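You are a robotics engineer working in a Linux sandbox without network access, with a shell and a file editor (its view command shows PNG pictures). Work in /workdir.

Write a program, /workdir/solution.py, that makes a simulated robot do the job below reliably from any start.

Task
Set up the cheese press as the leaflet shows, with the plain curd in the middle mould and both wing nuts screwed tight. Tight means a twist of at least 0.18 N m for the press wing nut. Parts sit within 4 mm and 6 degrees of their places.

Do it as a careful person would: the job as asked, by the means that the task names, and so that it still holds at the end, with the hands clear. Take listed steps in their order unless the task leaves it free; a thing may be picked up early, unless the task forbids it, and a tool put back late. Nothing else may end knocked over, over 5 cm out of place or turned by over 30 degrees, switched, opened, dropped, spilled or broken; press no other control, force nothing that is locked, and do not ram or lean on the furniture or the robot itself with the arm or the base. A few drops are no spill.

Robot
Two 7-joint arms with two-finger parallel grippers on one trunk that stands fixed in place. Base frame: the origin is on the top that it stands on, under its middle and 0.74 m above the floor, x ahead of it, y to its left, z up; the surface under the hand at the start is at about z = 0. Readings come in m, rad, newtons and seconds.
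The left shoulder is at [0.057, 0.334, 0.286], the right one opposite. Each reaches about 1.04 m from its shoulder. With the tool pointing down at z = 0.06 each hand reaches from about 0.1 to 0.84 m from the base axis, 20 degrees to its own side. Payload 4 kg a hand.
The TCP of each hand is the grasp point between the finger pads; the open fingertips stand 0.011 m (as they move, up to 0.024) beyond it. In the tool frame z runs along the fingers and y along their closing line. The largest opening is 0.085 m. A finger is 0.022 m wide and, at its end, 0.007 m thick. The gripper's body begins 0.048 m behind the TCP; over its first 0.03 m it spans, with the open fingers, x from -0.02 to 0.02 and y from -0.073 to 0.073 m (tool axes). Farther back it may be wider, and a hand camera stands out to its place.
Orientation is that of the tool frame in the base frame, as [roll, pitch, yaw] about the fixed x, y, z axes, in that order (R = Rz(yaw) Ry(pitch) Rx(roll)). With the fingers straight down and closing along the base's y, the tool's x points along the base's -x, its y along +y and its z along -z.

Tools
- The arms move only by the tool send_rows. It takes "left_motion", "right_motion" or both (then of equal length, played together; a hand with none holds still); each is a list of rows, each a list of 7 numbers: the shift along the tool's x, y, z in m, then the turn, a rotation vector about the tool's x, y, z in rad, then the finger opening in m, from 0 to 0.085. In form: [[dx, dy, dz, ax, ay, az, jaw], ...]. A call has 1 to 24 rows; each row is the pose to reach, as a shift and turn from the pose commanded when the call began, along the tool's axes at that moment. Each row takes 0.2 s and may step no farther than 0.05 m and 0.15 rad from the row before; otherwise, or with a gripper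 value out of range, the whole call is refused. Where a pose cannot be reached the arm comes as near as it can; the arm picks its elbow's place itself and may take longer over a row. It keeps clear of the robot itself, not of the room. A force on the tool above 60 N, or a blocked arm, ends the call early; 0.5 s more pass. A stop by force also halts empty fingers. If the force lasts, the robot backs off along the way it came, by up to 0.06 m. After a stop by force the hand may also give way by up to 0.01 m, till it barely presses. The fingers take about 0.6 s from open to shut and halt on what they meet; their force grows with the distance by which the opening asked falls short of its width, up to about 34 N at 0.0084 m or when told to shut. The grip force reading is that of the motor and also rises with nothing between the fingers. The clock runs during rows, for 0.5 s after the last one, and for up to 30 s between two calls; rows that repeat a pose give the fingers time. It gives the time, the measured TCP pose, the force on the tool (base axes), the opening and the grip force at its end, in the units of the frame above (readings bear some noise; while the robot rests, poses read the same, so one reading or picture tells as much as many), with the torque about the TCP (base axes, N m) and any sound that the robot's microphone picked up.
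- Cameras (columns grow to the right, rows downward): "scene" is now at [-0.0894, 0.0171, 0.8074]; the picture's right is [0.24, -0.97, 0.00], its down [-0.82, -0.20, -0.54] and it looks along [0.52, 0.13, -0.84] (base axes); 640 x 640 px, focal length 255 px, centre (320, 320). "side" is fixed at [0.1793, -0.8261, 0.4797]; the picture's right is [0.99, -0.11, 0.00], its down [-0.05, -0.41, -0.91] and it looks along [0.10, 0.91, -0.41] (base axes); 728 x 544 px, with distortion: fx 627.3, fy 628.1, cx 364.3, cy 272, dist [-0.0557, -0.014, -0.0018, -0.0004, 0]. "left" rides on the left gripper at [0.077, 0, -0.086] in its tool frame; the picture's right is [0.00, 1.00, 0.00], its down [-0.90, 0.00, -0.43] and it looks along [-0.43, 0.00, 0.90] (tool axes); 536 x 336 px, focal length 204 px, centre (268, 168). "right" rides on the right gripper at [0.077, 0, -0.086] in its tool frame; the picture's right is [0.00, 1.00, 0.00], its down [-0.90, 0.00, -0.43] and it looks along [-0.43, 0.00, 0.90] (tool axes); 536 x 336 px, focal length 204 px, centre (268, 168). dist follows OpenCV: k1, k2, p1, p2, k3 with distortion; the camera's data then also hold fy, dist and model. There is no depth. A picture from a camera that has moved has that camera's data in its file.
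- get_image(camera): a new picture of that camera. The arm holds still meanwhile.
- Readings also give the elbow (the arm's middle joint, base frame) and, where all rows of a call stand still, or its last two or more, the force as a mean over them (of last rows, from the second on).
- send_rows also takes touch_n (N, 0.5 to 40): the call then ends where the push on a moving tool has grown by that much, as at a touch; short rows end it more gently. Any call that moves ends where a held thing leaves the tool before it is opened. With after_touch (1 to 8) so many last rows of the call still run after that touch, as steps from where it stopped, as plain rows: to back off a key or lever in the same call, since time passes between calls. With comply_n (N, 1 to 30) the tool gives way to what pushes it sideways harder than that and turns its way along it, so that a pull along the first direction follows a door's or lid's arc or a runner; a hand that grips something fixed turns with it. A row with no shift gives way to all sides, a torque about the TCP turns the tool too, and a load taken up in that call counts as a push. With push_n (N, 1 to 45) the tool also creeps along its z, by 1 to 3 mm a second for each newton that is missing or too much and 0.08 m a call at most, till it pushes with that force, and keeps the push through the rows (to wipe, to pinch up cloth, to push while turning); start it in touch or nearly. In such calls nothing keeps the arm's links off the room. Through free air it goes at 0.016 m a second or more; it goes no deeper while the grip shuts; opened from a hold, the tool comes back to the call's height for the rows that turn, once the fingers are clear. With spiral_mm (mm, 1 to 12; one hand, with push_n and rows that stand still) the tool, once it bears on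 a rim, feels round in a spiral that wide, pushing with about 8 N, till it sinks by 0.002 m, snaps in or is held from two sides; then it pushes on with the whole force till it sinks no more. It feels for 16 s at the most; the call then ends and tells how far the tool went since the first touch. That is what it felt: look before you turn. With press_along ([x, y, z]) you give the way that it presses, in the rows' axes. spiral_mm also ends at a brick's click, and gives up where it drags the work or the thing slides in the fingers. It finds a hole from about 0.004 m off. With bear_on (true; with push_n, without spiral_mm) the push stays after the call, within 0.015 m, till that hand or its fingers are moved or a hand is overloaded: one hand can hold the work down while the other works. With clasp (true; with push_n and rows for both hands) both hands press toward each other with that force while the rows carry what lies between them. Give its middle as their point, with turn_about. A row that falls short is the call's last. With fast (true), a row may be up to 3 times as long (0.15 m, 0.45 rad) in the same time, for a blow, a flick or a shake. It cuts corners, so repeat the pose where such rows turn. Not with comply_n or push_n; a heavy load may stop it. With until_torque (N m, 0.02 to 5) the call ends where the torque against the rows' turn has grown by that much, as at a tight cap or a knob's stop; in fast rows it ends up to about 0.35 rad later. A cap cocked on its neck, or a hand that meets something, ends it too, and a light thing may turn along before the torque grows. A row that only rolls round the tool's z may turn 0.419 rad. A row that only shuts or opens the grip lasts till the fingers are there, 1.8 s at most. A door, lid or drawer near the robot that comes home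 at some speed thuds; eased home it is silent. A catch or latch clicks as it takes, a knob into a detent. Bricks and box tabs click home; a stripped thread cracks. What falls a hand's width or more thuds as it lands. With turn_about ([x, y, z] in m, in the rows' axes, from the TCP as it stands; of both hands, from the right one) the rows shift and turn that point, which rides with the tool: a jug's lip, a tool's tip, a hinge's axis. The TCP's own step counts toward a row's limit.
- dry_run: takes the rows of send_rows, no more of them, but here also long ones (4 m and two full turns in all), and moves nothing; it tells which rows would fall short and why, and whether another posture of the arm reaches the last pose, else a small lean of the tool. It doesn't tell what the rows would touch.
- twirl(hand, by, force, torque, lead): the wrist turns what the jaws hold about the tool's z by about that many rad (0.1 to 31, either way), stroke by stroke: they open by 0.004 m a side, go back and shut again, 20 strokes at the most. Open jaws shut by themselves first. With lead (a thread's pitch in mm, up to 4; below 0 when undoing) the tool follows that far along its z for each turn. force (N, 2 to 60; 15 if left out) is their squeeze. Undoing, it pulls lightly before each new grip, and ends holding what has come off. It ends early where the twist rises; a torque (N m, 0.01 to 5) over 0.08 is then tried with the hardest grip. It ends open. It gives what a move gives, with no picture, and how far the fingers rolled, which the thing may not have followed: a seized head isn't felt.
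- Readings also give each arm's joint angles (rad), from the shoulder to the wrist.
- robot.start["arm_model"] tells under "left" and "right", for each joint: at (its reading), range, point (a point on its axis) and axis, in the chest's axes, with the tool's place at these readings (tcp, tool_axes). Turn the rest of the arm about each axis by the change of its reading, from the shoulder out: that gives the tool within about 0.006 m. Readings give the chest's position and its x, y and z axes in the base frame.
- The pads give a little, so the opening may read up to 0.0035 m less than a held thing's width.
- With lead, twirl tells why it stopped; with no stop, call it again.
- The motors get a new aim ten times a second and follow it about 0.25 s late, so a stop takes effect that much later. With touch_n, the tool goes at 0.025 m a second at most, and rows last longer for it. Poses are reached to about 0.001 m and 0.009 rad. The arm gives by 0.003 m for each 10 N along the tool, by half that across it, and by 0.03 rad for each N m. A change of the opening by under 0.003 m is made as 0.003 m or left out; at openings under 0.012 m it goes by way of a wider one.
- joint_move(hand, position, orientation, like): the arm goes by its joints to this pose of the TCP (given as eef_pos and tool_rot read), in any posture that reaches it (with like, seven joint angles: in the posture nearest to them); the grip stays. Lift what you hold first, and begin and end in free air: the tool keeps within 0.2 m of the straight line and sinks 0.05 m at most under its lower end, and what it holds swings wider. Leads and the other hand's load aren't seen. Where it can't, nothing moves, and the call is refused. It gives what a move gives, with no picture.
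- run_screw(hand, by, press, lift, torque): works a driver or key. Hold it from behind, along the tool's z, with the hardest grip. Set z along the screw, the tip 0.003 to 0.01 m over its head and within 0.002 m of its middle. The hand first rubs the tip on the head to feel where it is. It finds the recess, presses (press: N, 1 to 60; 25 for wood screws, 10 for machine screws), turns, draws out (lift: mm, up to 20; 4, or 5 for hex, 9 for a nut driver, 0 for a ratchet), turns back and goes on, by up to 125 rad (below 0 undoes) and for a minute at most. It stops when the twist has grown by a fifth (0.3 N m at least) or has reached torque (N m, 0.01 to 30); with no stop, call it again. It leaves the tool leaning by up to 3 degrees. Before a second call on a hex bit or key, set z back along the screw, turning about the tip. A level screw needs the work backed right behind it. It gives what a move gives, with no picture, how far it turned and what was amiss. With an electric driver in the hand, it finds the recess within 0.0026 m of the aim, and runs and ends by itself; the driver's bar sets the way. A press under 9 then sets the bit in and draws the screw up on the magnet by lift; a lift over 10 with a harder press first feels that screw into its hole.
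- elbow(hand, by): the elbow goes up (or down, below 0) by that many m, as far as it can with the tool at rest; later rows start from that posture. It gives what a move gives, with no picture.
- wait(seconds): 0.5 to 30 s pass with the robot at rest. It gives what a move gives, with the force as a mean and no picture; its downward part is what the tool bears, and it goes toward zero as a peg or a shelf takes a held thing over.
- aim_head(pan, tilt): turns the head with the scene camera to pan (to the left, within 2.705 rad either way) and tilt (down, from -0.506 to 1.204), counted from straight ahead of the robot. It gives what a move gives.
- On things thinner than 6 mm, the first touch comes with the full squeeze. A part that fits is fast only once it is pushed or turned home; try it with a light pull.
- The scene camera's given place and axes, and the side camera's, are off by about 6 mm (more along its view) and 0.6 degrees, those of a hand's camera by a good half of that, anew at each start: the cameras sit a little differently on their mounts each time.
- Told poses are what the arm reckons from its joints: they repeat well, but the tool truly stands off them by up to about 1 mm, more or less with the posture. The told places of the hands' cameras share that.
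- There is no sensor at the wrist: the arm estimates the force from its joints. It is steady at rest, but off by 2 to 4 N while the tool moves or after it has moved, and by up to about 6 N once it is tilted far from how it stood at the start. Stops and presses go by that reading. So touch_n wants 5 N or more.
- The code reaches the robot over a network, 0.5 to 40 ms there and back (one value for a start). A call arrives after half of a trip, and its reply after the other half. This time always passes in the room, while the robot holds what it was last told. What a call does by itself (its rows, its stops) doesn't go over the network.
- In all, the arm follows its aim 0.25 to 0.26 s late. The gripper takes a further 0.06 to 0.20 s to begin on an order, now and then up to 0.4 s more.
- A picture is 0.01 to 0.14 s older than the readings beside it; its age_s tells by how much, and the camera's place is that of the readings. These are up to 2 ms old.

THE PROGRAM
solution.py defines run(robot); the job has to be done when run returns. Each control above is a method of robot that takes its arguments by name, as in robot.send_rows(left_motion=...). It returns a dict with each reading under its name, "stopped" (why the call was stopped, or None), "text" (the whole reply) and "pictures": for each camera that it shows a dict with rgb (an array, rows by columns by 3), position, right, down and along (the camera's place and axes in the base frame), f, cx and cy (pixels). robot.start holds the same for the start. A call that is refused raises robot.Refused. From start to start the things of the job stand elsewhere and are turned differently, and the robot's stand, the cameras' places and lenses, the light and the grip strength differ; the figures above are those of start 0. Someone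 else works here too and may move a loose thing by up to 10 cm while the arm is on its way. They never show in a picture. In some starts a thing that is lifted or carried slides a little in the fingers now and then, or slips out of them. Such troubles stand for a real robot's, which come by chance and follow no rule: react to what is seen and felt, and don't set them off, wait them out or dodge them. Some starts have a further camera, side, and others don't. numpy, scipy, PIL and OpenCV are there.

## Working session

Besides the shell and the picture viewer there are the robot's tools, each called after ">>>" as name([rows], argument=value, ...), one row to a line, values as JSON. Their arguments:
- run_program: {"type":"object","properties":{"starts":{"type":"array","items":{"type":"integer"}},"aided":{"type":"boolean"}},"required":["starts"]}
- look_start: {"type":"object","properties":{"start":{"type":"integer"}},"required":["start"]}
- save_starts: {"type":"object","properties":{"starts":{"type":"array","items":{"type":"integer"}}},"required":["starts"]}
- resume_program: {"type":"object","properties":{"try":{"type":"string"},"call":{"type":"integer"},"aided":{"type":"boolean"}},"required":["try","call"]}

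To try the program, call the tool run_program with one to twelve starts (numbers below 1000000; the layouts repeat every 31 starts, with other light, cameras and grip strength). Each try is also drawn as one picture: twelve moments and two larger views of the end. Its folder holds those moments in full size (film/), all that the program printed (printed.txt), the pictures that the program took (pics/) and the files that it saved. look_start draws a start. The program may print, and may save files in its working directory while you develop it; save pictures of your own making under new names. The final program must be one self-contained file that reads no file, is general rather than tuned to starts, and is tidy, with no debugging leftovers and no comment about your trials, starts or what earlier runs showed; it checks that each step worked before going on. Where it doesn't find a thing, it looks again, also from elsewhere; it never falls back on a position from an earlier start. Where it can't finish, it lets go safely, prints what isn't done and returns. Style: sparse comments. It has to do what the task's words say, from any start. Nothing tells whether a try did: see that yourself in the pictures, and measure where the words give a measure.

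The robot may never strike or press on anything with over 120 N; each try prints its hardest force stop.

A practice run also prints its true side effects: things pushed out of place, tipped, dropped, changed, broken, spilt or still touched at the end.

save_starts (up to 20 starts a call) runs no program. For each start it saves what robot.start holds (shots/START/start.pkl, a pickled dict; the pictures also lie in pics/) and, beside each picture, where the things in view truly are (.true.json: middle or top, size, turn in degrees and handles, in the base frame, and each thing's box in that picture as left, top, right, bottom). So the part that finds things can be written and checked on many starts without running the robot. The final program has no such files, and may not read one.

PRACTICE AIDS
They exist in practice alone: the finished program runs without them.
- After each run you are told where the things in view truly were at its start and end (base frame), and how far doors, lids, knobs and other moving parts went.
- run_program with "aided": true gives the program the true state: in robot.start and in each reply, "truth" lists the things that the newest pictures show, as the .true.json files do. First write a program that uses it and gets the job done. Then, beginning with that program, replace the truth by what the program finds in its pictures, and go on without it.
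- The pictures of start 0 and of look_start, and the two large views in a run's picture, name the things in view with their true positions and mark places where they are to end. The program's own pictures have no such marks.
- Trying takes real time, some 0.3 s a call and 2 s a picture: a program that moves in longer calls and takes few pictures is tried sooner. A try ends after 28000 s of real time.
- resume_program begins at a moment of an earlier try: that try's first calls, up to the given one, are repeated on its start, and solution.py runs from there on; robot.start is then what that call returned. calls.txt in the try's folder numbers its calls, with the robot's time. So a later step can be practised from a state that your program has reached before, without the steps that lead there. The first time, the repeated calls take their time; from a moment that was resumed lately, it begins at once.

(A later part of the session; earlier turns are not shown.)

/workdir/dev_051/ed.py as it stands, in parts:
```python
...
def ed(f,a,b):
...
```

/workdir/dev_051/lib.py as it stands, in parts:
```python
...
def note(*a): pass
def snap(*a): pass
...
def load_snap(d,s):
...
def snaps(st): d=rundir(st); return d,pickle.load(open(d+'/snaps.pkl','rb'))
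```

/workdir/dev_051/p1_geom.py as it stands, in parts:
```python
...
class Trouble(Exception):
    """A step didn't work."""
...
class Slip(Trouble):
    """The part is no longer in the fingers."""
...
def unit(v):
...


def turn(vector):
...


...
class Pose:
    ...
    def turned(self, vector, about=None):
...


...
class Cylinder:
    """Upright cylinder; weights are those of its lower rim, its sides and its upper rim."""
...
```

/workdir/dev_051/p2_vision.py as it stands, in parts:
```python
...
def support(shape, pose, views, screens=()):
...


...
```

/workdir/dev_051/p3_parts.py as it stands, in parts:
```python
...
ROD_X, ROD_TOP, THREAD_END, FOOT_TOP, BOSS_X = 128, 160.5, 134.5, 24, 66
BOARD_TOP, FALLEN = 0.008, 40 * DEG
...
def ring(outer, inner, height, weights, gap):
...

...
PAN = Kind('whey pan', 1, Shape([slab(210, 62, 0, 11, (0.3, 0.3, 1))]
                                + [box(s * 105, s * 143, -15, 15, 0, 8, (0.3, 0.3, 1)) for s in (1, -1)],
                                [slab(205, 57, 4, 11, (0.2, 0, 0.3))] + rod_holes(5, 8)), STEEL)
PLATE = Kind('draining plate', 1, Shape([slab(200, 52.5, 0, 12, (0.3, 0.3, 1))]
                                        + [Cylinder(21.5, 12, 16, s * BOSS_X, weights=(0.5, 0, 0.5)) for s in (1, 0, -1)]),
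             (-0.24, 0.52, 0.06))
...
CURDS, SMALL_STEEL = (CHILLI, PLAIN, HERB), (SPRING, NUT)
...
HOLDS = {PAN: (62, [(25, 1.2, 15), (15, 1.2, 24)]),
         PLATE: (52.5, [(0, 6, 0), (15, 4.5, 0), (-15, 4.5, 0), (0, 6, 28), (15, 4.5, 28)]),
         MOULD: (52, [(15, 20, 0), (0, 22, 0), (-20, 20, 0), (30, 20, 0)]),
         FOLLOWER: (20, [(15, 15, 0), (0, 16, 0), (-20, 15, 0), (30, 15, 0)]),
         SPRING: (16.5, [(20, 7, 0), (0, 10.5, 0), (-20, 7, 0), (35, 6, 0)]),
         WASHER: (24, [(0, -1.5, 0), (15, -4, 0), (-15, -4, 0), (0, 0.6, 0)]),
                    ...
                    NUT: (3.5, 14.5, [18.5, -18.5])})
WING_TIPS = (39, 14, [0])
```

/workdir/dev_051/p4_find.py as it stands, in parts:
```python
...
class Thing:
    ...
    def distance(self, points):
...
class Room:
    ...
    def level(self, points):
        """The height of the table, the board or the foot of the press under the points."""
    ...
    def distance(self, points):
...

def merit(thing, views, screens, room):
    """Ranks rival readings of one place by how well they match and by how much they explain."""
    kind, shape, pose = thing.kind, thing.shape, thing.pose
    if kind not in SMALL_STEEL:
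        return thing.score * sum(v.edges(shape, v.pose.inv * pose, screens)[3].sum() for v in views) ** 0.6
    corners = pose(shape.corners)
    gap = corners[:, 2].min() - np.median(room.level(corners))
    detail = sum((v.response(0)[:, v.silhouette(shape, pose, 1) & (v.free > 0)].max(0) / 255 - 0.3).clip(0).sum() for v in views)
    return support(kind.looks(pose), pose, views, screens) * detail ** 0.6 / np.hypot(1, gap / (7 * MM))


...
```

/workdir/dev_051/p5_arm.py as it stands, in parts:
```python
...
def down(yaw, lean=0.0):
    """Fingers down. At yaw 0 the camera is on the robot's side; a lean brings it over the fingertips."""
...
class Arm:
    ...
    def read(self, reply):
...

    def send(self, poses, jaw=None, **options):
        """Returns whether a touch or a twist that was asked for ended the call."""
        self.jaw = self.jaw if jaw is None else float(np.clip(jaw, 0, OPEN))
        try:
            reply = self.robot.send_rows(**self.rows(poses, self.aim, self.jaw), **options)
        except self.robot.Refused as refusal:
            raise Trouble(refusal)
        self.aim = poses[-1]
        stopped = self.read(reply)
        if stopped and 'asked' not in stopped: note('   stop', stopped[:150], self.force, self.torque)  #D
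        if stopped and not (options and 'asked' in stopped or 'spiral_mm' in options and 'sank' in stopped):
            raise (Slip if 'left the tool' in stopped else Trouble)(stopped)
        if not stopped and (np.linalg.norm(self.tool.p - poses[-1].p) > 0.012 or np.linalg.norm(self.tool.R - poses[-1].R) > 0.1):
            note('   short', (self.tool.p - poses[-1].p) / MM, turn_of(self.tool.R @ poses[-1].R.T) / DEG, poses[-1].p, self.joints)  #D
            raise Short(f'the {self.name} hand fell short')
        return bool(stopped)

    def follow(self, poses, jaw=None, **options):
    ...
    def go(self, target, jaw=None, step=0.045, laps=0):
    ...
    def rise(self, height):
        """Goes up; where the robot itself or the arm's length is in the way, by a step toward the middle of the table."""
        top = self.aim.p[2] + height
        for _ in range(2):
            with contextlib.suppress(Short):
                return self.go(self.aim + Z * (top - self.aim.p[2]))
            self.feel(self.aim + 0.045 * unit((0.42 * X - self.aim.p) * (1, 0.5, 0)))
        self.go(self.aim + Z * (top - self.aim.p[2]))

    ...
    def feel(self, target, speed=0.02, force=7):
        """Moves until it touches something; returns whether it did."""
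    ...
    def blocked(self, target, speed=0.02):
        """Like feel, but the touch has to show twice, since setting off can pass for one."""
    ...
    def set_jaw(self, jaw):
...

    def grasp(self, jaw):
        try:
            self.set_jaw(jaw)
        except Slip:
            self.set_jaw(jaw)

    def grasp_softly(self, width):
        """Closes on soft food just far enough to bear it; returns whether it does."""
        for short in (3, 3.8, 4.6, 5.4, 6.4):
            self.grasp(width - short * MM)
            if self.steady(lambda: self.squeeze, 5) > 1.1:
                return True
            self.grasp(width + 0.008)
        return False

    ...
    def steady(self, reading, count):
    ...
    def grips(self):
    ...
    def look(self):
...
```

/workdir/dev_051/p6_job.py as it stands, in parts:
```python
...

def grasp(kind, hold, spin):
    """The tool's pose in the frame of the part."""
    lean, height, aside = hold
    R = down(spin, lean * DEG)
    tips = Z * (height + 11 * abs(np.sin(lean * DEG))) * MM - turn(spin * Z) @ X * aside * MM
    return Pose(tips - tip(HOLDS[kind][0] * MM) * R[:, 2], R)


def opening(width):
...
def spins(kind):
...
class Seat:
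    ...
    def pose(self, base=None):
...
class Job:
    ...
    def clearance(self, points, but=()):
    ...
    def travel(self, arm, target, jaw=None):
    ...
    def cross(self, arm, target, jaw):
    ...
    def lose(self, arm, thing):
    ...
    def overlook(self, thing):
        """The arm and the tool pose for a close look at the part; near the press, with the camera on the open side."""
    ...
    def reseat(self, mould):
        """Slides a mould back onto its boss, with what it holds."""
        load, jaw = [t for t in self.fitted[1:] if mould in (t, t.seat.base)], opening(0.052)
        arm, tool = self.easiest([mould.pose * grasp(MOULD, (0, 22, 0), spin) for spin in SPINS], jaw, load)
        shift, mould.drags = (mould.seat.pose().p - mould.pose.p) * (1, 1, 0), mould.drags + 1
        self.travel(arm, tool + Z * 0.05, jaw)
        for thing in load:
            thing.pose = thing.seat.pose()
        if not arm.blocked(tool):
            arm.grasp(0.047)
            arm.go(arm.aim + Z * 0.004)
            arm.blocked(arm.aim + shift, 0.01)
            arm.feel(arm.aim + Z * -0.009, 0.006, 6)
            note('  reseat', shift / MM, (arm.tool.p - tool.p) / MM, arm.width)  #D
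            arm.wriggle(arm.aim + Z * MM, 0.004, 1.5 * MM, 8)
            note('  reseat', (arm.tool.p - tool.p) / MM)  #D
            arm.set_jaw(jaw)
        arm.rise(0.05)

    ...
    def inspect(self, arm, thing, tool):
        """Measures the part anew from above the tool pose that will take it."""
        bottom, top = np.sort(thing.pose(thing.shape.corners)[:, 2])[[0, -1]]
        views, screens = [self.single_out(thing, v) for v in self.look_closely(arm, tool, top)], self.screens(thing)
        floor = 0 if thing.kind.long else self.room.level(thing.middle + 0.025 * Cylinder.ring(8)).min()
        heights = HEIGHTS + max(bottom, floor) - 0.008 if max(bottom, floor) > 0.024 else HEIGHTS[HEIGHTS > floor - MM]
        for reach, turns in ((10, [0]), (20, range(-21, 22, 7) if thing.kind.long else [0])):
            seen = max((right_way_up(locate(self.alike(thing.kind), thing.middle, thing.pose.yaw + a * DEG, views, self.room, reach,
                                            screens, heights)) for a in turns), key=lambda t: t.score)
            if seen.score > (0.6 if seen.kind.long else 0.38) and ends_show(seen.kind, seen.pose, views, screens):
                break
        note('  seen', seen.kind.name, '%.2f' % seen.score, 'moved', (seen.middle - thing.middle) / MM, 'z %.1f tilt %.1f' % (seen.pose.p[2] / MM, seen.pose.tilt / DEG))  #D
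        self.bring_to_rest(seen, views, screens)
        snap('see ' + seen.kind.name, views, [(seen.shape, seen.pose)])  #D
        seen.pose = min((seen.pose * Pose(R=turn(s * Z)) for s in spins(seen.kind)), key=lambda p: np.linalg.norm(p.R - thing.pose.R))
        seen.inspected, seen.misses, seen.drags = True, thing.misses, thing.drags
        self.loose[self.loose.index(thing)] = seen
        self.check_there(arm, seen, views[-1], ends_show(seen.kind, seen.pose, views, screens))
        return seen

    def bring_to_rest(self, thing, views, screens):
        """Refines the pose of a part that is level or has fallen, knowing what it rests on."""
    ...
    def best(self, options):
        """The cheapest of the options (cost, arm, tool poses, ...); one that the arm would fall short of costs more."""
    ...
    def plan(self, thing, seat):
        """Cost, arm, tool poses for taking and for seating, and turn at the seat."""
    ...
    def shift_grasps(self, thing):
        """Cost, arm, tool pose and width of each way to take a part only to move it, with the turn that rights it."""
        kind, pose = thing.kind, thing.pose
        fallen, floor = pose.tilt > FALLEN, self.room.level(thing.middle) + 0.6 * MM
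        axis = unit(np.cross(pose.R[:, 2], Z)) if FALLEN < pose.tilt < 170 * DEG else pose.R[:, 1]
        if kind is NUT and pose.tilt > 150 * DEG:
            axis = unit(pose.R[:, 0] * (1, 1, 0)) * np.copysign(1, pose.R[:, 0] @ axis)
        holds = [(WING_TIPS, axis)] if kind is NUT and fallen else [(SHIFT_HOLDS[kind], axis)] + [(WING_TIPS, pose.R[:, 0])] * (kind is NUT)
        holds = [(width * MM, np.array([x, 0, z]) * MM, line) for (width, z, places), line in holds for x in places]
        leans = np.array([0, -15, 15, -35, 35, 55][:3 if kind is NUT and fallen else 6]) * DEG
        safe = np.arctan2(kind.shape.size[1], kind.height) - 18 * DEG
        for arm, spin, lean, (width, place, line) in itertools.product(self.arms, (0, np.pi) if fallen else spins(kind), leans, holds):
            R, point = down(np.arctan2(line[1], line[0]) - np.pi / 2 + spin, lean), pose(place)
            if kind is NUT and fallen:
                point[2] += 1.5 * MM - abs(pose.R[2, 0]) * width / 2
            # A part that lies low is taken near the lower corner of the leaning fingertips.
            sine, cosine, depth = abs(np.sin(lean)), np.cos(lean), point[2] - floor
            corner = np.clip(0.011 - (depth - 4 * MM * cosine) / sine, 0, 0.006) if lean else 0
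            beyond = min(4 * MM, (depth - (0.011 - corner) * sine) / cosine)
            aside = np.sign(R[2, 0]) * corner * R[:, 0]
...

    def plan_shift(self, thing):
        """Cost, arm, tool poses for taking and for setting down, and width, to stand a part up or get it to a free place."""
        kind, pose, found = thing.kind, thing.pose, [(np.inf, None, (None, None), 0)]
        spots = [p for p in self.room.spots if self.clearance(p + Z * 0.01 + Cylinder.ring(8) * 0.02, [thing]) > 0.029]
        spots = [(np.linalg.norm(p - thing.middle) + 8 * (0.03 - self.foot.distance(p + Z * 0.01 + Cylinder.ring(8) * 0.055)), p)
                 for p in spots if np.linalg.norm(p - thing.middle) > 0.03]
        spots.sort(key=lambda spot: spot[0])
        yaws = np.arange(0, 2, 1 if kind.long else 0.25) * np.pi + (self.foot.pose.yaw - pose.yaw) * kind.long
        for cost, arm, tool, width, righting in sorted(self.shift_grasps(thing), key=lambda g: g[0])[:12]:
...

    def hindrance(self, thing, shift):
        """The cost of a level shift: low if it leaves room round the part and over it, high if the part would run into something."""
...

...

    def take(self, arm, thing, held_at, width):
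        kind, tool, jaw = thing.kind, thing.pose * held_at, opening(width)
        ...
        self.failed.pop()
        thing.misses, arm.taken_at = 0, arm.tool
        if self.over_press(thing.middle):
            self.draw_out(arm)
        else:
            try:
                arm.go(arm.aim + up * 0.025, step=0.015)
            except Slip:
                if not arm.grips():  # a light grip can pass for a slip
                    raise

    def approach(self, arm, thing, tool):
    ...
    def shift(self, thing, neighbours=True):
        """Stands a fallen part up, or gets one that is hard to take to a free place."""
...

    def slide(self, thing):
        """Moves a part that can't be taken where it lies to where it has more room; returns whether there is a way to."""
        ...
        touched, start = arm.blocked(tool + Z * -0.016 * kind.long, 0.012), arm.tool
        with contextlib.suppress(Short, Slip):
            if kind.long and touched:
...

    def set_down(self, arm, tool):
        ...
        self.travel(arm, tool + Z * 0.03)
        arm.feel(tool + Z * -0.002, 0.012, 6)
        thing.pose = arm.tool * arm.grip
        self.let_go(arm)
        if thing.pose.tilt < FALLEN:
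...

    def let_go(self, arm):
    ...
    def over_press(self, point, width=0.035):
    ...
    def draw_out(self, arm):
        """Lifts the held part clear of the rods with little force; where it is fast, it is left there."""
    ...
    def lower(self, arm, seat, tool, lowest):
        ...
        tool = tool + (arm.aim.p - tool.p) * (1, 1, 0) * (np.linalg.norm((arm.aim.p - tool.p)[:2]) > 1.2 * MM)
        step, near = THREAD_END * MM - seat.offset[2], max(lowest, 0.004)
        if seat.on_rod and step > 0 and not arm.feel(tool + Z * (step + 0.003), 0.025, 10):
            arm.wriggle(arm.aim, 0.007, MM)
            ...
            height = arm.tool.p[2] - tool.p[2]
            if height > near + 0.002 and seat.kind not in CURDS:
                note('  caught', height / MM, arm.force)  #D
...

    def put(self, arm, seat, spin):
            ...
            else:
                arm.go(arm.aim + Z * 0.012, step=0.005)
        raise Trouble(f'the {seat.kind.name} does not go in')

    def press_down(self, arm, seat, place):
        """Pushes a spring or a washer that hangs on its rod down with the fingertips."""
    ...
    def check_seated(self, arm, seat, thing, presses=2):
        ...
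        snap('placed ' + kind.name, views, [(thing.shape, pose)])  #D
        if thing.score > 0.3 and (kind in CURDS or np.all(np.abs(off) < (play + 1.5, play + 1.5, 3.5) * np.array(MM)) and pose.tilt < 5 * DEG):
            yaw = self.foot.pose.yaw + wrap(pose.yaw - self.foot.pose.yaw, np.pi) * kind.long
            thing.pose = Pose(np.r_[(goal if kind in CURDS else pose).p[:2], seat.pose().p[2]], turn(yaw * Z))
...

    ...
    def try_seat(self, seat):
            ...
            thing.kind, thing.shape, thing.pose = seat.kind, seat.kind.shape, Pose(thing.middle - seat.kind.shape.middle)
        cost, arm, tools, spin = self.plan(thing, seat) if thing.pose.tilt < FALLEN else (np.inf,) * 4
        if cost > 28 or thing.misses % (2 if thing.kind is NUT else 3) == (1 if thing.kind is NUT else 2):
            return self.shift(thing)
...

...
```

```bash
cd /workdir && cat dev/lib.py dev/job0.py dev/x_fall.py; sed -n 1,75p dev/p1_geom.py
```

```text
import sys,glob,os,pickle,time; sys.path.insert(0,'/workdir')
for f in sorted(glob.glob('/workdir/dev/p[0-9]*.py'),key=lambda f:float('0.'+os.path.basename(f)[1:].split('_')[0])):
    exec(compile(open(f).read(),f,'exec'),globals())
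from dev.v import up,grid,save,shots
np.set_printoptions(precision=2,suppress=True,linewidth=200)
def told(s):
    R=np.stack([s['right'],s['down'],s['along']],1); U,_,V=np.linalg.svd(R); return Pose(s['position'],U@V)
def toolof(s):
    h=s['hand']; return Pose(s['state'][h+'_eef_pos'],Rotation.from_euler('xyz',s['state'][h+'_tool_rot']).as_matrix())
def overlay(v,items,centre=None,r=50,k=3,label='',mask=False):
    im=v.rgb[...,::-1].astype(np.uint8)
    if mask: im[v.free==0]=im[v.free==0]//2+np.array([60,0,60],np.uint8)
    if centre is None: o=np.zeros(2)
    else:
        c=np.clip(np.round(v.project(np.array(centre))).astype(int),-100,600); o=c-r
        im=np.pad(im,((400,400),(400,400),(0,0)))[o[1]+400:o[1]+400+2*r,o[0]+400:o[0]+400+2*r]
    im=up(im,k)
    for sh,p in items:
        _,uv,_,_=v.edges(sh,v.pose.inv*p,(),not mask)
        for u in (uv-o+0.5)*k-0.5: cv2.circle(im,tuple(np.round(u).astype(int)),1 if k>2 else 0,(0,0,255) if k>2 else (0,255,255),-1)
    im=np.ascontiguousarray(im[::-1,::-1])
    cv2.putText(im,label,(4,14),0,0.5,(0,255,255),1)
    return im

def survey_views(st):
    out={}
    for h in ('left','right'):
        out[h]=[View(s,toolof(s),0.085,CAMERA) for s in shots('005_start%d'%st) if s['hand']==h and s['name'][:3]=='sur']
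        w=board_white(out[h])
        for v in out[h]: v.set_white(w)
    return out
def topmap(V,things=(),k=1):
    im=np.stack([chart(V,[v.rgb[...,c] for v in V],0.02) for c in (2,1,0)],2).astype(np.uint8)
    im=up(im[::-1,::-1],k)
    px=lambda p:((np.array(CELLS)-0.5-(p[...,1::-1]-CORNER[::-1])/CELL)*k-0.5)
    for t in things:
        p,_,_=t.shape.edges(t.pose.inv(t.middle+Z))
        for u in px(t.pose(p))[::2]: cv2.circle(im,tuple(u.round().astype(int)),0,(0,255,255),-1)
        cv2.putText(im,'%s %.2f'%(t.kind.name[:3],t.score),tuple((px(t.middle)+(-20,-12*k)).astype(int)),0,0.35,(255,255,255),1)
    return im
def note(*a): pass
def snap(*a): pass
def rundir(st): return sorted(glob.glob('/workdir/runs/*_start%s'%st))[-1] if '_' not in str(st) else '/workdir/runs/'+st
def hand_pics(d): return [f for f in sorted(glob.glob(d+'/pics/*.png'),key=lambda f:int(os.path.basename(f).split('_')[0])) if not os.path.basename(f).startswith('000_')]
def _body(name,dd):
    b=object.__new__(globals()[name]); b.__dict__.update(dd); return b
def load_snap(d,s):
    P=hand_pics(d); im=cv2.imread(P[s['n']+('resumed' in open(d+'/calls.txt').read()[:300] or int(os.path.basename(P[0]).split('_')[0])>60)])[...,::-1]; tool=Pose(*s['tool'])
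    v=View(dict(rgb=im,f=203.8,cx=268,cy=168,n=s['n']),tool,s['jaw'],tool.inv*Pose(*s['cam']),s['white'])
    byname={k.name:k.shape for k in KINDS}
    return v,[(byname[n] if isinstance(n,str) else Shape([_body(*b) for b in n],gap=1),Pose(p,R)) for n,p,R in s['items']]
def snaps(st): d=rundir(st); return d,pickle.load(open(d+'/snaps.pkl','rb'))
from dev.lib import *
import gzip
_src=open('/workdir/dev/x_dev.py').read()
exec(_src[_src.index('def _mk'):_src.index('class _Spy')],globals())
_D=dict(calls=0); RESUME=None
class FakeRobot:
    start=pickle.load(open('/workdir/shots/0/start.pkl','rb'))
def load_job(path):
    job=Job(FakeRobot); restore(job,path); return job
def next_seat(job):
    kind,base,*place=STEPS[len(job.fitted)-1]; return Seat(kind,job.fitted[base],*place)


class Dropped(Exception): pass
FALLS = {NUT: [('end', 0), ('side', -1), ('ledge', 1), ('end', 1)]}
_T0, _CAP = time.time(), 1500
_put = Job.put
def put(job, arm, seat, spin):
    todo = FALLS.get(seat.kind)
    if not todo: return _put(job, arm, seat, spin)
    where, s = todo.pop(0); e = np.sign(seat.offset[0]); thing = arm.held
    p, out = {'end': ((e * 0.167, s * 0.01, 0.024), e * X), 'ledge': ((e * 0.128, s * 0.036, 0.05), s * Y), 'side': ((e * 0.1, s * 0.067, 0.024), s * Y)}[where]
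    p, out = job.foot.pose(np.array(p)), job.foot.pose.R @ out
    tools = []
    for lean in (50, 40):
        for k in range(4):
            R = turn(lean * DEG * np.cross(Z, out)) @ down(np.arctan2(out[1], out[0]) + k * np.pi / 2)
            tools.append(Pose(p - R @ arm.grip(thing.shape.middle), R))
    cost, _, (tool,) = job.best([(job.strain(arm, t, arm.width + 0.011, [thing]) + 3 * (k % 2 == 0), arm, (t,)) for k, t in enumerate(tools)])
    note('######## lay', where, 'cost %.0f' % cost, p / MM)
    if cost > 39: return _put(job, arm, seat, spin)
    job.travel(arm, tool)
    thing.pose = arm.tool * arm.grip
    job.let_go(arm); job.lose(arm, thing)
    arm.rise(0.04)
    raise Dropped()
Job.put = put
_insist = Job.insist
def insist(job, *a):
    while True:
        try: return _insist(job, *a)
        except Dropped: job.failed = []
Job.insist = insist
"""Assembles the cheese press: pan, plate, moulds, curds, followers, bars, springs, washers and wing nuts."""
import contextlib
import copy
import functools
import itertools

import cv2
import numpy as np
from scipy.spatial.transform import Rotation

MM = 1e-3
DEG = np.pi / 180
X, Y, Z = np.eye(3)


class Trouble(Exception):
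    """A step didn't work."""


class Short(Trouble):
    """The arm can't get there."""


class Slip(Trouble):
    """The part is no longer in the fingers."""


# ---------------------------------------------------------------- poses

def unit(v):
    return v / np.linalg.norm(v, axis=-1, keepdims=True)


def turn(vector):
    return cv2.Rodrigues(np.asarray(vector, float))[0]


def turn_of(R):
    return Rotation.from_matrix(R).as_rotvec()


def turn_onto(a, b):
    axis = np.cross(a, b)
    size = np.linalg.norm(axis)
    return turn(axis / size * np.arctan2(size, a @ b)) if size > 1e-9 else turn(X * np.pi * (a @ b < 0))


def wrap(angle, period=2 * np.pi):
    return (angle + period / 2) % period - period / 2


class Pose:
    def __init__(self, p=(0, 0, 0), R=np.eye(3)):
        self.p, self.R = np.array(p, float), np.array(R, float)

    def __call__(self, points):
        return np.asarray(points) @ self.R.T + self.p

    def __mul__(self, other):
        return Pose(self(other.p), self.R @ other.R)

    def __add__(self, shift):
        return Pose(self.p + shift, self.R)

    @property
    def inv(self):
        return Pose(-self.p @ self.R, self.R.T)

    @property
    def yaw(self):
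        return np.arctan2(self.R[1, 0], self.R[0, 0])

    @property
    def tilt(self):
        return np.arccos(np.clip(self.R[2, 2], -1, 1))
```

```bash
cd /workdir && cat > /tmp/w/t_face.py <<'EOF'
from dev.lib import *
import sys
name=sys.argv[1]; kind=[k for k in KINDS if name in k.name][0]
for d in sorted(glob.glob('/workdir/runs/'+sys.argv[2])):
    if not os.path.exists(d+'/snaps.pkl'): continue
    try: _,S=snaps(os.path.basename(d))
    except Exception: continue
    G={}
    for s in S:
        if s['name'] in('see '+kind.name,'placed '+kind.name): G.setdefault((s['name'][:3],s['call']),[]).append(s)
    out=[]
    for key,ss in G.items():
        try: L=[load_snap(d,s) for s in ss]
        except Exception: continue
        views=[l[0] for l in L]; pose=L[0][1][-1][1]
        top=kind.shape.solids[0].corners[:,2].max()
        other=fit(kind.shape,pose*Pose(top*Z,turn(np.pi*X)),views,1,0.5,(2,1.5,1.25))
        a,b=(support(kind.shape,p,views) for p in (pose,other))
        out.append('%s%d %.2f/%.2f=%.2f'%(key[0][0],key[1],b,a,b/a))
    print(os.path.basename(d)[:3],d[-4:],' '.join(out))
EOF
./py /tmp/w/t_face.py plate '0[45][1-5]_*' 2>&1 | cut -c1-260
```

```text
041 2028 s192 0.89/0.75=1.19 p226 0.90/0.72=1.24
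041 2039 s96 0.89/0.74=1.22 p136 0.90/0.72=1.24
041 2042 s177 0.92/0.78=1.17 p211 0.91/0.76=1.21
041 2044 s92 0.90/0.75=1.19 p130 0.89/0.74=1.20
041 2045 s92 0.90/0.76=1.19 p117 0.70/0.49=1.41 s137 0.16/0.19=0.86
041 2046 s93 0.88/0.72=1.22 p134 0.89/0.74=1.21
041 2050 s92 0.90/0.76=1.19 p123 0.90/0.73=1.24
041 2051 s91 0.90/0.78=1.15 p124 0.89/0.73=1.22
041 2053 s99 0.90/0.76=1.18 p130 0.89/0.73=1.23
041 2055 s131 0.90/0.75=1.20 s172 0.89/0.73=1.21 p204 0.89/0.72=1.23
041 2065 s130 0.91/0.79=1.16 s168 0.91/0.79=1.15 s214 0.67/0.55=1.22 s228 0.68/0.55=1.24 s249 0.56/0.54=1.04 s287 0.71/0.60=1.19 s322 0.54/0.42=1.31 s365 0.81/0.66=1.22 p430 0.90/0.76=1.18
041 2070 s91 0.89/0.73=1.22 s136 0.71/0.53=1.33 s158 0.71/0.52=1.38 s185 0.58/0.38=1.52 s219 0.64/0.54=1.17 s317 0.57/0.38=1.49 s360 0.89/0.74=1.21 s452 0.92/0.75=1.22 s504 0.89/0.75=1.19 p547 0.89/0.73=1.23 s566 0.17/0.13=1.37
042 2053 
043 2045 s130 0.90/0.75=1.19 s170 0.92/0.80=1.16 s182 0.85/0.73=1.16 s195 0.91/0.75=1.21 s226 0.86/0.78=1.09 s248 0.92/0.76=1.21 s269 0.90/0.76=1.18 s303 0.66/0.73=0.91 s327 0.80/0.72=1.11 s357 0.91/0.77=1.19 p390 0.89/0.71=1.26
043 2070 s91 0.89/0.73=1.22 p126 0.88/0.70=1.26
043 3008 s150 0.61/0.37=1.67 s189 0.91/0.77=1.18 p222 0.90/0.73=1.24
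043 3009 s134 0.91/0.79=1.15 p165 0.91/0.75=1.21
043 3010 s128 0.91/0.78=1.16 p161 0.90/0.73=1.24
043 3013 s92 0.60/0.37=1.62 s130 0.91/0.78=1.17 p161 0.90/0.74=1.21
043 3015 s226 0.90/0.78=1.15 p259 0.91/0.75=1.21
043 3017 s92 0.89/0.77=1.16 p127 0.90/0.73=1.23
043 3018 s133 0.91/0.78=1.16 p168 0.91/0.75=1.22
043 3019 s97 0.90/0.76=1.19 p130 0.90/0.73=1.24
043 3022 s94 0.90/0.78=1.16 p124 0.89/0.73=1.23
043 3024 s152 0.90/0.74=1.21 p193 0.90/0.75=1.20
044 2070 s95 0.90/0.73=1.23 s133 0.88/0.72=1.23 s171 0.89/0.72=1.24 p206 0.88/0.71=1.24
044 3009 s94 0.90/0.77=1.18 p128 0.90/0.72=1.25
044 3010 s156 0.91/0.78=1.16 p189 0.91/0.74=1.23
044 3024 s139 0.90/0.74=1.21 s184 0.85/0.75=1.14 p219 0.90/0.74=1.22
044 3025 
044 3026 s126 0.90/0.77=1.17 p161 0.89/0.75=1.20
044 3027 s92 0.91/0.79=1.15 p123 0.89/0.73=1.23
044 3028 s93 0.90/0.77=1.16 p124 0.90/0.73=1.23
044 3029 s159 0.91/0.79=1.15 p195 0.92/0.79=1.17
044 3030 s95 0.91/0.77=1.18 p128 0.91/0.75=1.21
044 3031 s92 0.89/0.75=1.19 p123 0.90/0.74=1.21
044 3032 s131 0.91/0.76=1.19 p172 0.90/0.73=1.22
045 3025 s189 0.89/0.77=1.16 p222 0.90/0.73=1.23
045 3033 s91 0.90/0.77=1.17 p124 0.90/0.73=1.22
045 3034 s96 0.90/0.77=1.18 p131 0.90/0.74=1.22
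045 3035 s98 0.88/0.72=1.22 p130 0.87/0.70=1.25
045 3036 s196 0.89/0.76=1.17 p231 0.90/0.72=1.24
045 3037 s208 0.88/0.76=1.17 p242 0.90/0.74=1.22
045 3038 s94 0.89/0.77=1.15 s119 0.90/0.78=1.15 s145 0.86/0.73=1.17 s164 0.87/0.79=1.11 s183 0.87/0.74=1.18 s208 0.85/0.78=1.08 s221 0.83/0.71=1.17
045 3039 s98 0.90/0.75=1.20 p124 0.90/0.72=1.24 s149 0.88/0.70=1.26 p201 0.89/0.71=1.26
045 3040 s130 0.91/0.78=1.16 p160 0.90/0.73=1.23
045 3041 s95 0.90/0.75=1.20 p131 0.88/0.70=1.26
045 3042 s97 0.89/0.73=1.22 p131 0.88/0.69=1.27
045 3043 s132 0.89/0.76=1.18 p164 0.90/0.73=1.24
051 3044 s131 0.91/0.76=1.19 p164 0.90/0.72=1.25
051 3045 s95 0.90/0.79=1.14 p133 0.90/0.73=1.23
051 3046 s138 0.90/0.74=1.21 p169 0.88/0.70=1.25
051 3047 s129 0.90/0.76=1.18 p171 0.89/0.72=1.24
051 3048 s94 0.91/0.80=1.14 p130 0.89/0.70=1.26 s155 0.91/0.74=1.23 s187 0.92/0.84=1.09 p221 0.93/0.85=1.10
051 3049 s175 0.91/0.81=1.13 p212 0.91/0.76=1.20
051 3050 s96 0.89/0.74=1.19 p130 0.88/0.72=1.23
051 3051 s137 0.91/0.80=1.13 p168 0.91/0.75=1.22
051 3052 s96 0.91/0.80=1.14 p131 0.91/0.75=1.22
051 3053 s94 0.91/0.80=1.14 p127 0.91/0.76=1.20
051 3054 s198 0.91/0.78=1.16 s244 0.87/0.57=1.52 s282 0.91/0.56=1.63 s305 0.93/0.59=1.57 p384 0.94/0.61=1.53 s410 0.91/0.58=1.57 s441 0.91/0.56=1.63 s497 0.93/0.60=1.53 p528 0.93/0.61=1.53 s557 0.94/0.61=1.54 p587 0.94/0.61=1.52
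051 3055 s90 0.92/0.79=1.17 s130 0.92/0.60=1.52 s151 0.91/0.59=1.55 s197 0.92/0.59=1.56 p250 0.92/0.58=1.57
```

```bash
cd /workdir && ./py /tmp/w/t_face.py pan '0[45][145]_*' 2>&1 | cut -c1-200 | awk 'NR%2==0' | head -30; sed -n 75,196p dev/p1_geom.py
```

```text
041 2039 s50 0.85/0.87=0.97 p88 0.68/0.68=0.99
041 2044 s51 0.84/0.89=0.95 p84 0.68/0.74=0.92
041 2046 s50 0.82/0.84=0.97 p85 0.64/0.69=0.92
041 2051 s51 0.81/0.88=0.92 p83 0.69/0.75=0.92
041 2055 s51 0.81/0.86=0.95 s86 0.85/0.90=0.94 p123 0.75/0.76=0.99
041 2070 s50 0.80/0.86=0.92 p83 0.64/0.69=0.93
044 3009 s51 0.81/0.88=0.92 p86 0.69/0.74=0.93
044 3024 s50 0.83/0.86=0.96 s88 0.82/0.85=0.96 p131 0.67/0.71=0.94
044 3026 s51 0.80/0.87=0.92 s86 0.86/0.89=0.96 p118 0.75/0.78=0.97
044 3028 s51 0.81/0.90=0.90 p85 0.70/0.77=0.91
044 3030 s51 0.82/0.88=0.93 p87 0.69/0.75=0.93
044 3032 s51 0.81/0.86=0.95 s90 0.82/0.90=0.92 p123 0.74/0.80=0.92
045 3033 s51 0.83/0.87=0.95 p83 0.68/0.70=0.97
045 3035 s51 0.79/0.83=0.95 p90 0.56/0.62=0.90
045 3037 s51 0.80/0.86=0.92 s95 0.84/0.89=0.94 s131 0.83/0.88=0.94 s164 0.82/0.88=0.94 p200 0.70/0.75=0.93
045 3039 s51 0.80/0.83=0.95 p90 0.65/0.68=0.95
045 3041 s51 0.78/0.85=0.92 p87 0.62/0.67=0.92
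045 3043 s51 0.81/0.89=0.92 s86 0.82/0.90=0.91 p124 0.72/0.77=0.94
051 3045 s51 0.86/0.89=0.97 p87 0.70/0.75=0.93
051 3047 s51 0.82/0.88=0.93 s86 0.81/0.91=0.90 p121 0.69/0.74=0.94
051 3049 s51 0.84/0.87=0.97 s86 0.83/0.89=0.93 s126 0.82/0.88=0.93 p167 0.72/0.77=0.94
051 3051 s51 0.84/0.88=0.95 s94 0.83/0.90=0.93 p129 0.73/0.76=0.96
051 3053 s51 0.84/0.89=0.94 p86 0.70/0.77=0.91
051 3055 s50 0.82/0.89=0.92 p82 0.70/0.77=0.91
        return np.arccos(np.clip(self.R[2, 2], -1, 1))

    def turned(self, vector, about=None):
        about = self.p if about is None else about
        R = turn(vector)
        return Pose(about + R @ (self.p - about), R @ self.R)


# ---------------------------------------------------------------- shapes (given in mm)

def segment(a, b, gap):
    n = max(2, int(np.linalg.norm(b - a) / gap))
    return a + (b - a) * ((np.arange(n) + 0.5) / n)[:, None], np.tile(unit(b - a), (n, 1))


class Cylinder:
    """Upright cylinder; weights are those of its lower rim, its sides and its upper rim."""

    def __init__(self, r, z0, z1, x=0, y=0, weights=(1, 1, 1)):
        self.r, self.z0, self.z1, self.axis = r * MM, z0 * MM, z1 * MM, np.array([x, y, 0]) * MM
        self.weights = weights
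        self.spokes = self.ring(24)
        self.normals = np.vstack([self.spokes, -Z, Z])
        self.offsets = np.r_[self.spokes @ self.axis + self.r * np.cos(np.pi / 24), -self.z0, self.z1]
        self.corners = np.vstack([self.axis + self.r * self.ring(12) + z * Z for z in (self.z0, self.z1)])

    @staticmethod
    def ring(n):
        a = np.arange(n) * 2 * np.pi / n
        return np.stack([np.cos(a), np.sin(a), 0 * a], 1)

    def edges(self, gap):
        ring = self.ring(max(20, int(2 * np.pi * self.r / gap)))
        return [(self.axis + self.r * ring + z * Z, np.cross(Z, ring), w)
                for z, w in ((self.z0, self.weights[0]), (self.z1, self.weights[2])) if w]

    def outline(self, eye, gap):
        d = (eye - self.axis)[:2]
        if not self.weights[1] or np.linalg.norm(d) < 1.5 * self.r:
            return []
        angles = np.arctan2(d[1], d[0]) + np.array([1, -1]) * np.arccos(self.r / np.linalg.norm(d))
        feet = [self.axis + self.r * np.array([np.cos(a), np.sin(a), 0]) for a in angles]
        return [(*segment(f + self.z0 * Z, f + self.z1 * Z, gap), self.weights[1]) for f in feet]


class Prism:
    """Convex polygon swept along a vector; weights are those of the first face, the sides and the last face."""

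    def __init__(self, polygon, sweep, weights=(1, 1, 1)):
        self.polygon, self.sweep, self.weights = np.array(polygon, float) * MM, np.array(sweep, float) * MM, weights
        self.corners = np.vstack([self.polygon, self.polygon + self.sweep])
        sides = unit(np.cross(np.roll(self.polygon, -1, 0) - self.polygon, self.sweep))
        sides *= np.sign(np.sum(sides * (self.polygon - self.polygon.mean(0)), 1))[:, None]
        self.normals = np.vstack([sides, unit(self.sweep), -unit(self.sweep)])
        self.offsets = (self.corners @ self.normals.T).max(0)

    def edges(self, gap):
        lines = []
        for a, b in zip(self.polygon, np.roll(self.polygon, -1, 0)):
            lines += zip((a, a, a + self.sweep), (b, a + self.sweep, b + self.sweep), self.weights)
        return [(*segment(a, b, gap), w) for a, b, w in lines if w]

    def outline(self, eye, gap):
        return []


def box(x0, x1, y0, y1, z0, z1, weights=(1, 1, 1)):
    return Prism([(x0, y0, z0), (x1, y0, z0), (x1, y1, z0), (x0, y1, z0)], (0, 0, z1 - z0), weights)


def slab(length, width, z0, z1, weights=(1, 1, 1)):
    return box(-length / 2, length / 2, -width / 2, width / 2, z0, z1, weights)


def depth_in(body, points):
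    return (body.offsets - points @ body.normals.T).min(-1)


def crossing(body, points, rays, grow):
    """Where rays from the points enter and leave a convex body."""
    room = body.offsets + grow - points @ body.normals.T
    rate = rays @ body.normals.T
    t = room / np.where(np.abs(rate) < 1e-9, 1e-9, rate)
    return np.where(rate <= -1e-9, t, 0).max(1).clip(0), np.where(rate > -1e-9, t, 1).min(1)


class Shape:
    """Convex solids less convex hollows, with sample points on their edges."""

    def __init__(self, solids, hollows=(), gap=2.0):
        self.solids, self.hollows, self.gap = solids, list(hollows), gap * MM
        self.corners = np.vstack([s.corners for s in solids])
        self.middle = (self.corners.min(0) + self.corners.max(0)) / 2
        self.size = np.ptp(self.corners, axis=0)
        self.fixed = [e for body in solids + self.hollows for e in body.edges(self.gap)]
        core = self.middle + self.size * np.random.default_rng(0).uniform(-0.5, 0.5, (4000, 3))
        self.core = core[self.holds(core)][:200]

    def hides(self, points, eye):
        rays, hidden = eye - points, np.zeros(len(points), bool)
        gaps = [crossing(h, points, rays, 0.25 * MM) for h in self.hollows]
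        for solid in self.solids:
            a, b = crossing(solid, points, rays, -0.15 * MM)
            hit = b > a
            for c, d in gaps:
                hit &= (a < c) | (b > d)
            hidden |= hit
        return hidden

    def edges(self, eye):
        """Points, tangents and weights of the edges that an eye in the shape's frame sees."""
        parts = self.fixed + [e for s in self.solids for e in s.outline(eye, self.gap)]
        points, tangents = (np.vstack([part[i] for part in parts]) for i in (0, 1))
        weights = np.concatenate([np.full(len(p), w, float) for p, _, w in parts])
        seen = ~self.hides(points, eye)
        return points[seen], tangents[seen], weights[seen]

    def holds(self, points, margin=0.0):
        inside = np.any([depth_in(s, points) > -margin for s in self.solids], 0)
        for hollow in self.hollows:
            inside &= depth_in(hollow, points) < margin
        return inside
```

```bash
cd /workdir && cat dev/ed.py && cat > /tmp/w/e1.py <<'EOF'
from dev.ed import ed
# --- arm: a stop for a lost thing that is not borne out
ed('p5_arm.py', '''    def send(self, poses, jaw=None, **options):''', '''    def send(self, poses, jaw=None, again=4, **options):''')
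ed('p5_arm.py', '''        if stopped and not (options and 'asked' in stopped or 'spiral_mm' in options and 'sank' in stopped):
            raise (Slip if 'left the tool' in stopped else Trouble)(stopped)
''', '''        if stopped and 'left the tool' in stopped:
            if self.held and not self.grips():
                raise Slip(stopped)
            if again:  # a light touch that ends can pass for a slip
                done = np.argmin([np.linalg.norm(p.p - self.tool.p) + 0.1 * np.linalg.norm(p.R - self.tool.R) for p in poses])
                return self.send(poses[done:], jaw, again - 1, **options)
        if stopped and not (options and 'asked' in stopped or 'spiral_mm' in options and 'sank' in stopped):
            raise Trouble(stopped)
''')
ed('p5_arm.py', '''    def grasp(self, jaw):
        try:
            self.set_jaw(jaw)
        except Slip:
            self.set_jaw(jaw)

''', '')
ed('p5_arm.py', '''            self.grasp(width - short * MM)
            if self.steady(lambda: self.squeeze, 5) > 1.1:
                return True
            self.grasp(width + 0.008)
''', '''            self.set_jaw(width - short * MM)
            if self.steady(lambda: self.squeeze, 5) > 1.1:
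                return self.width < width + 2 * MM
            self.set_jaw(width + 0.008)
''')
s = open('/workdir/dev/p6_job.py').read().replace('arm.grasp(', 'arm.set_jaw(').replace('contextlib.suppress(Short, Slip)', 'contextlib.suppress(Short)')
open('/workdir/dev/p6_job.py', 'w').write(s)

# --- upside-down pan or plate
ed('p3_parts.py', '''WING_TIPS = (39, 14, [0])
''', '''WING_TIPS = (39, 14, [0])

# For parts that are turned over: the width between the pads and the hold at one end.
END_HOLDS = {PAN: (30, (55, 1, -127)), PLATE: (52.5, (55, 1, -82))}
''')
ed('p4_find.py', '''def merit(thing''', '''def upturned(kind, pose, views, screens):
    """The pose upside down, if it is the plain underside of the pan or the plate that shows."""
    if kind in END_HOLDS:
        other = pose * Pose(Z * kind.shape.solids[0].corners[:, 2].max(), turn(np.pi * X))
        other = fit(kind.shape, other, views, 1, 0.5, (2, 1.5, 1.25), screens)
        a, b = (support(kind.shape, p, views, screens) for p in (pose, other))
        if b > max(0.7, (1.38 if kind is PLATE else 1.1) * a):
            return other
    return None


def merit(thing''')
ed('p6_job.py', '''        self.bring_to_rest(seen, views, screens)
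''', '''        seen.pose = upturned(seen.kind, seen.pose, views, screens) or seen.pose
        if seen.pose.tilt > FALLEN and seen.kind.long: note('  UPTURNED')  #D
        self.bring_to_rest(seen, views, screens)
''')
ed('p6_job.py', '''        fallen, floor = pose.tilt > FALLEN, self.room.level(thing.middle) + 0.6 * MM''',
   '''        fallen, floor = pose.tilt > FALLEN and not kind.long, self.room.level(thing.middle) + 0.6 * MM''')
ed('p6_job.py', '''    def plan_shift(self, thing):''', '''    def free_spots(self, thing):
        """Cost and place of the spots on the board where the part could be set down, the best first."""
        spots = [p for p in self.room.spots if self.clearance(p + Z * 0.01 + Cylinder.ring(8) * 0.02, [thing]) > 0.029]
        spots = [(np.linalg.norm(p - thing.middle) + 8 * (0.03 - self.foot.distance(p + Z * 0.01 + Cylinder.ring(8) * 0.055)), p)
                 for p in spots if np.linalg.norm(p - thing.middle) > 0.03]
        return sorted(spots, key=lambda spot: spot[0])

    def plan_shift(self, thing):''')
ed('p6_job.py', '''        kind, pose, found = thing.kind, thing.pose, [(np.inf, None, (None, None), 0)]
        spots = [p for p in self.room.spots if self.clearance(p + Z * 0.01 + Cylinder.ring(8) * 0.02, [thing]) > 0.029]
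        spots = [(np.linalg.norm(p - thing.middle) + 8 * (0.03 - self.foot.distance(p + Z * 0.01 + Cylinder.ring(8) * 0.055)), p)
                 for p in spots if np.linalg.norm(p - thing.middle) > 0.03]
        spots.sort(key=lambda spot: spot[0])
''', '''        kind, pose, spots, found = thing.kind, thing.pose, self.free_spots(thing), [(np.inf, None, (None, None), 0)]
''')
ed('p6_job.py', '''    def hindrance(self, thing, shift):''', '''    def plan_turn_over(self, thing):
        """Cost, arm, tool poses for taking and for letting go, the arcs up and down and the pose in which the part comes to lie."""
        kind, (width, hold), found = thing.kind, END_HOLDS[thing.kind], [(np.inf, None, (None, None), [], [], None)]
        flip, jaw, body = Pose(Z * kind.height, turn(np.pi * X)), opening(width * MM), np.vstack([kind.shape.corners, kind.shape.core])
        places = [Pose(spot, turn((self.foot.pose.yaw + yaw) * Z)) for _, spot in self.free_spots(thing) for yaw in (0, np.pi)]
        places = [(cost, p) for p in places if (cost := 200 * (0.03 - self.clearance(p(body * (1.15, 1, 1)), [thing]))) < 4]
        for arm, spin in itertools.product(self.arms, spins(kind)):
            held_at = flip * grasp(kind, hold, spin, width)
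            end = np.sign(held_at.p[0]) * kind.shape.size[0] / 2 * X

            def arc(level, tool, angles):
                return [tool.turned(level.R @ np.cross(unit(end), Z) * a * DEG, level(-end)) for a in angles]
            up = arc(thing.pose * flip, thing.pose * held_at, range(0, 91, 5))
            cost = max(self.strain(arm, tool, jaw, [thing]) for tool in up[::6])
            for (crowding, place), last in itertools.product(places * int(cost < 40), (45, 55, 65)):
                over = arc(place, place * held_at, range(90, last - 1, -5))
                strain = max(self.strain(arm, tool, jaw, [thing]) for tool in (over[0], over[-1]))
                found.append((cost + crowding + strain + last / 10, arm, (up[0], over[-1]), up, over, place))
        return self.best(found)

    def hindrance(self, thing, shift):''')
ed('p6_job.py', '''def grasp(kind, hold, spin):
    """The tool's pose in the frame of the part."""''', '''def grasp(kind, hold, spin, width=None):
    """The tool's pose in the frame of the part."""''')
ed('p6_job.py', '''    return Pose(tips - tip(HOLDS[kind][0] * MM) * R[:, 2], R)''', '''    return Pose(tips - tip((width or HOLDS[kind][0]) * MM) * R[:, 2], R)''')
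ed('p6_job.py', '''        thing.misses, arm.taken_at = 0, arm.tool
        if self.over_press(thing.middle):
            self.draw_out(arm)
        else:
            try:
                arm.go(arm.aim + up * 0.025, step=0.015)
            except Slip:
                if not arm.grips():  # a light grip can pass for a slip
                    raise
''', '''        thing.misses, arm.taken_at = 0, arm.tool
        if self.over_press(thing.middle):
            self.draw_out(arm)
        elif lift:
            arm.go(arm.aim + up * 0.025, step=0.015)
''')
ed('p6_job.py', '''    def take(self, arm, thing, held_at, width):''', '''    def take(self, arm, thing, held_at, width, lift=True):''')
ed('p6_job.py', '''    def slide(self, thing):''', '''    def turn_over(self, thing):
        """Raises a long part that lies upside down on one end, then leans it over the other way and lets it down."""
        arm, tool = self.overlook(thing)
        thing = self.inspect(arm, thing, tool)
        if thing.pose.tilt < FALLEN:
            return None
        cost, arm, (tool, _), up, over, place = self.plan_turn_over(thing)
        note('  turn over', 'cost %.1f' % cost, arm and (arm.name, tool.p, place.p, '%.0f' % (180 - over[-1].tilt / DEG)))  #D
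        if cost > 40 or thing.pose.tilt < 172 * DEG or self.over_press(thing.middle, 0.06):
            return self.shift(thing)
        width = END_HOLDS[thing.kind][0] * MM
        self.failed.append((arm, tool))
        self.travel(arm, tool + Z * 0.06, opening(width))
        self.take(arm, thing, thing.pose.inv * tool, width, lift=False)
        if arm.follow([p + Z * MM for p in up], touch_n=20):
            raise Trouble(f'the {thing.kind.name} met something as it was raised')
        snap('raised', [arm.look()], [(thing.shape, arm.tool * arm.grip)])  #D
        self.travel(arm, over[0] + Z * 0.03)
        arm.blocked(over[0] + Z * -0.002, 0.012)
        note('  stood', (arm.tool.p - over[0].p) / MM, arm.force)  #D
        with contextlib.suppress(Short, Slip):
            arm.follow([p + Z * max(0, arm.tool.p[2] - over[0].p[2] + MM) for p in over], touch_n=20)
        note('  leaned', (arm.tool.p - over[-1].p) / MM, arm.force)  #D
        snap('leaned', [arm.look()], [(thing.shape, arm.tool * arm.grip)])  #D
        thing.pose = place
        self.lose(arm, thing)
        self.let_go(arm)
        return arm.rise(0.04)

    def slide(self, thing):''')
ed('p6_job.py', '''        arm.feel(tool + Z * -0.002, 0.012, 6)
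        thing.pose = arm.tool * arm.grip
''', '''        if arm.feel(tool + Z * -0.002, 0.012, 6) and arm.tool.p[2] > tool.p[2] + 0.008:
            arm.feel(tool + Z * -0.002, 0.012, 6)
        thing.pose = arm.tool * arm.grip
''')
ed('p6_job.py', '''        cost, arm, tools, spin = self.plan(thing, seat) if thing.pose.tilt < FALLEN else (np.inf,) * 4
''', '''        if thing.kind in END_HOLDS and thing.pose.tilt > FALLEN and thing.misses % 3 < 2:
            return self.turn_over(thing)
        cost, arm, tools, spin = self.plan(thing, seat) if thing.pose.tilt < FALLEN else (np.inf,) * 4
''')
ed('p6_job.py', '''        if thing.score > 0.3 and (kind in CURDS or np.all(np.abs(off) < (play + 1.5, play + 1.5, 3.5) * np.array(MM)) and pose.tilt < 5 * DEG):
''', '''        pose = upturned(kind, pose, views, screens) or pose
        if thing.score > 0.3 and (kind in CURDS or np.all(np.abs(off) / MM < (play + 1.5, play + 1.5, 3.5)) and pose.tilt < 5 * DEG):
''')

# --- curds go in gently
ed('p6_job.py', '''        step, near = THREAD_END * MM - seat.offset[2], max(lowest, 0.004)
''', '''        if seat.kind in CURDS:  # it takes no push, and the mould guides it from here
            arm.feel(tool + Z * lowest, 0.006, 5)
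            note('  down', (arm.tool.p - tool.p) / MM, arm.force)  #D
            return True
        step, near = THREAD_END * MM - seat.offset[2], max(lowest, 0.004)
''')
ed('p6_job.py', '''            if height > near + 0.002 and seat.kind not in CURDS:''', '''            if height > near + 0.002:''')
ed('p6_job.py', '''                arm.go(arm.aim + Z * 0.012, step=0.005)
''', '''                arm.go(arm.aim + Z * 0.012, step=0.005)
            if not arm.grips():
                raise Slip(f'the {seat.kind.name} has stayed behind')
''')
EOF
./py /tmp/w/e1.py && grep -n "grasp(" dev/p6_job.py dev/p5_arm.py | cut -c1-120 | head -20; python --version; cat py
```

```text
import sys
def ed(f,a,b):
    s=open('/workdir/dev/'+f).read(); assert s.count(a)==1,(f,a,s.count(a)); open('/workdir/dev/'+f,'w').write(s.replace(a,b))
dev/p6_job.py:21:def grasp(kind, hold, spin, width=None):
dev/p6_job.py:283:        arm, tool = self.easiest([mould.pose * grasp(MOULD, (0, 22, 0), spin) for spin in SPINS], jaw,
dev/p6_job.py:428:            ends = self.seatings(arm, seat, grasp(kind, hold, 0))
dev/p6_job.py:430:                tool = thing.pose * grasp(kind, hold, spin)
dev/p6_job.py:435:                over_seat = aloft(seat.pose() * Pose(R=turn(end_spin * Z)) * grasp(kind, hold, 0))
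dev/p6_job.py:507:            held_at = flip * grasp(kind, hold, spin, width)
Python 3.13.15
#!/bin/bash
cd /workdir; PYTHONPATH=$PYTHONPATH:/workdir exec python "$@"
```

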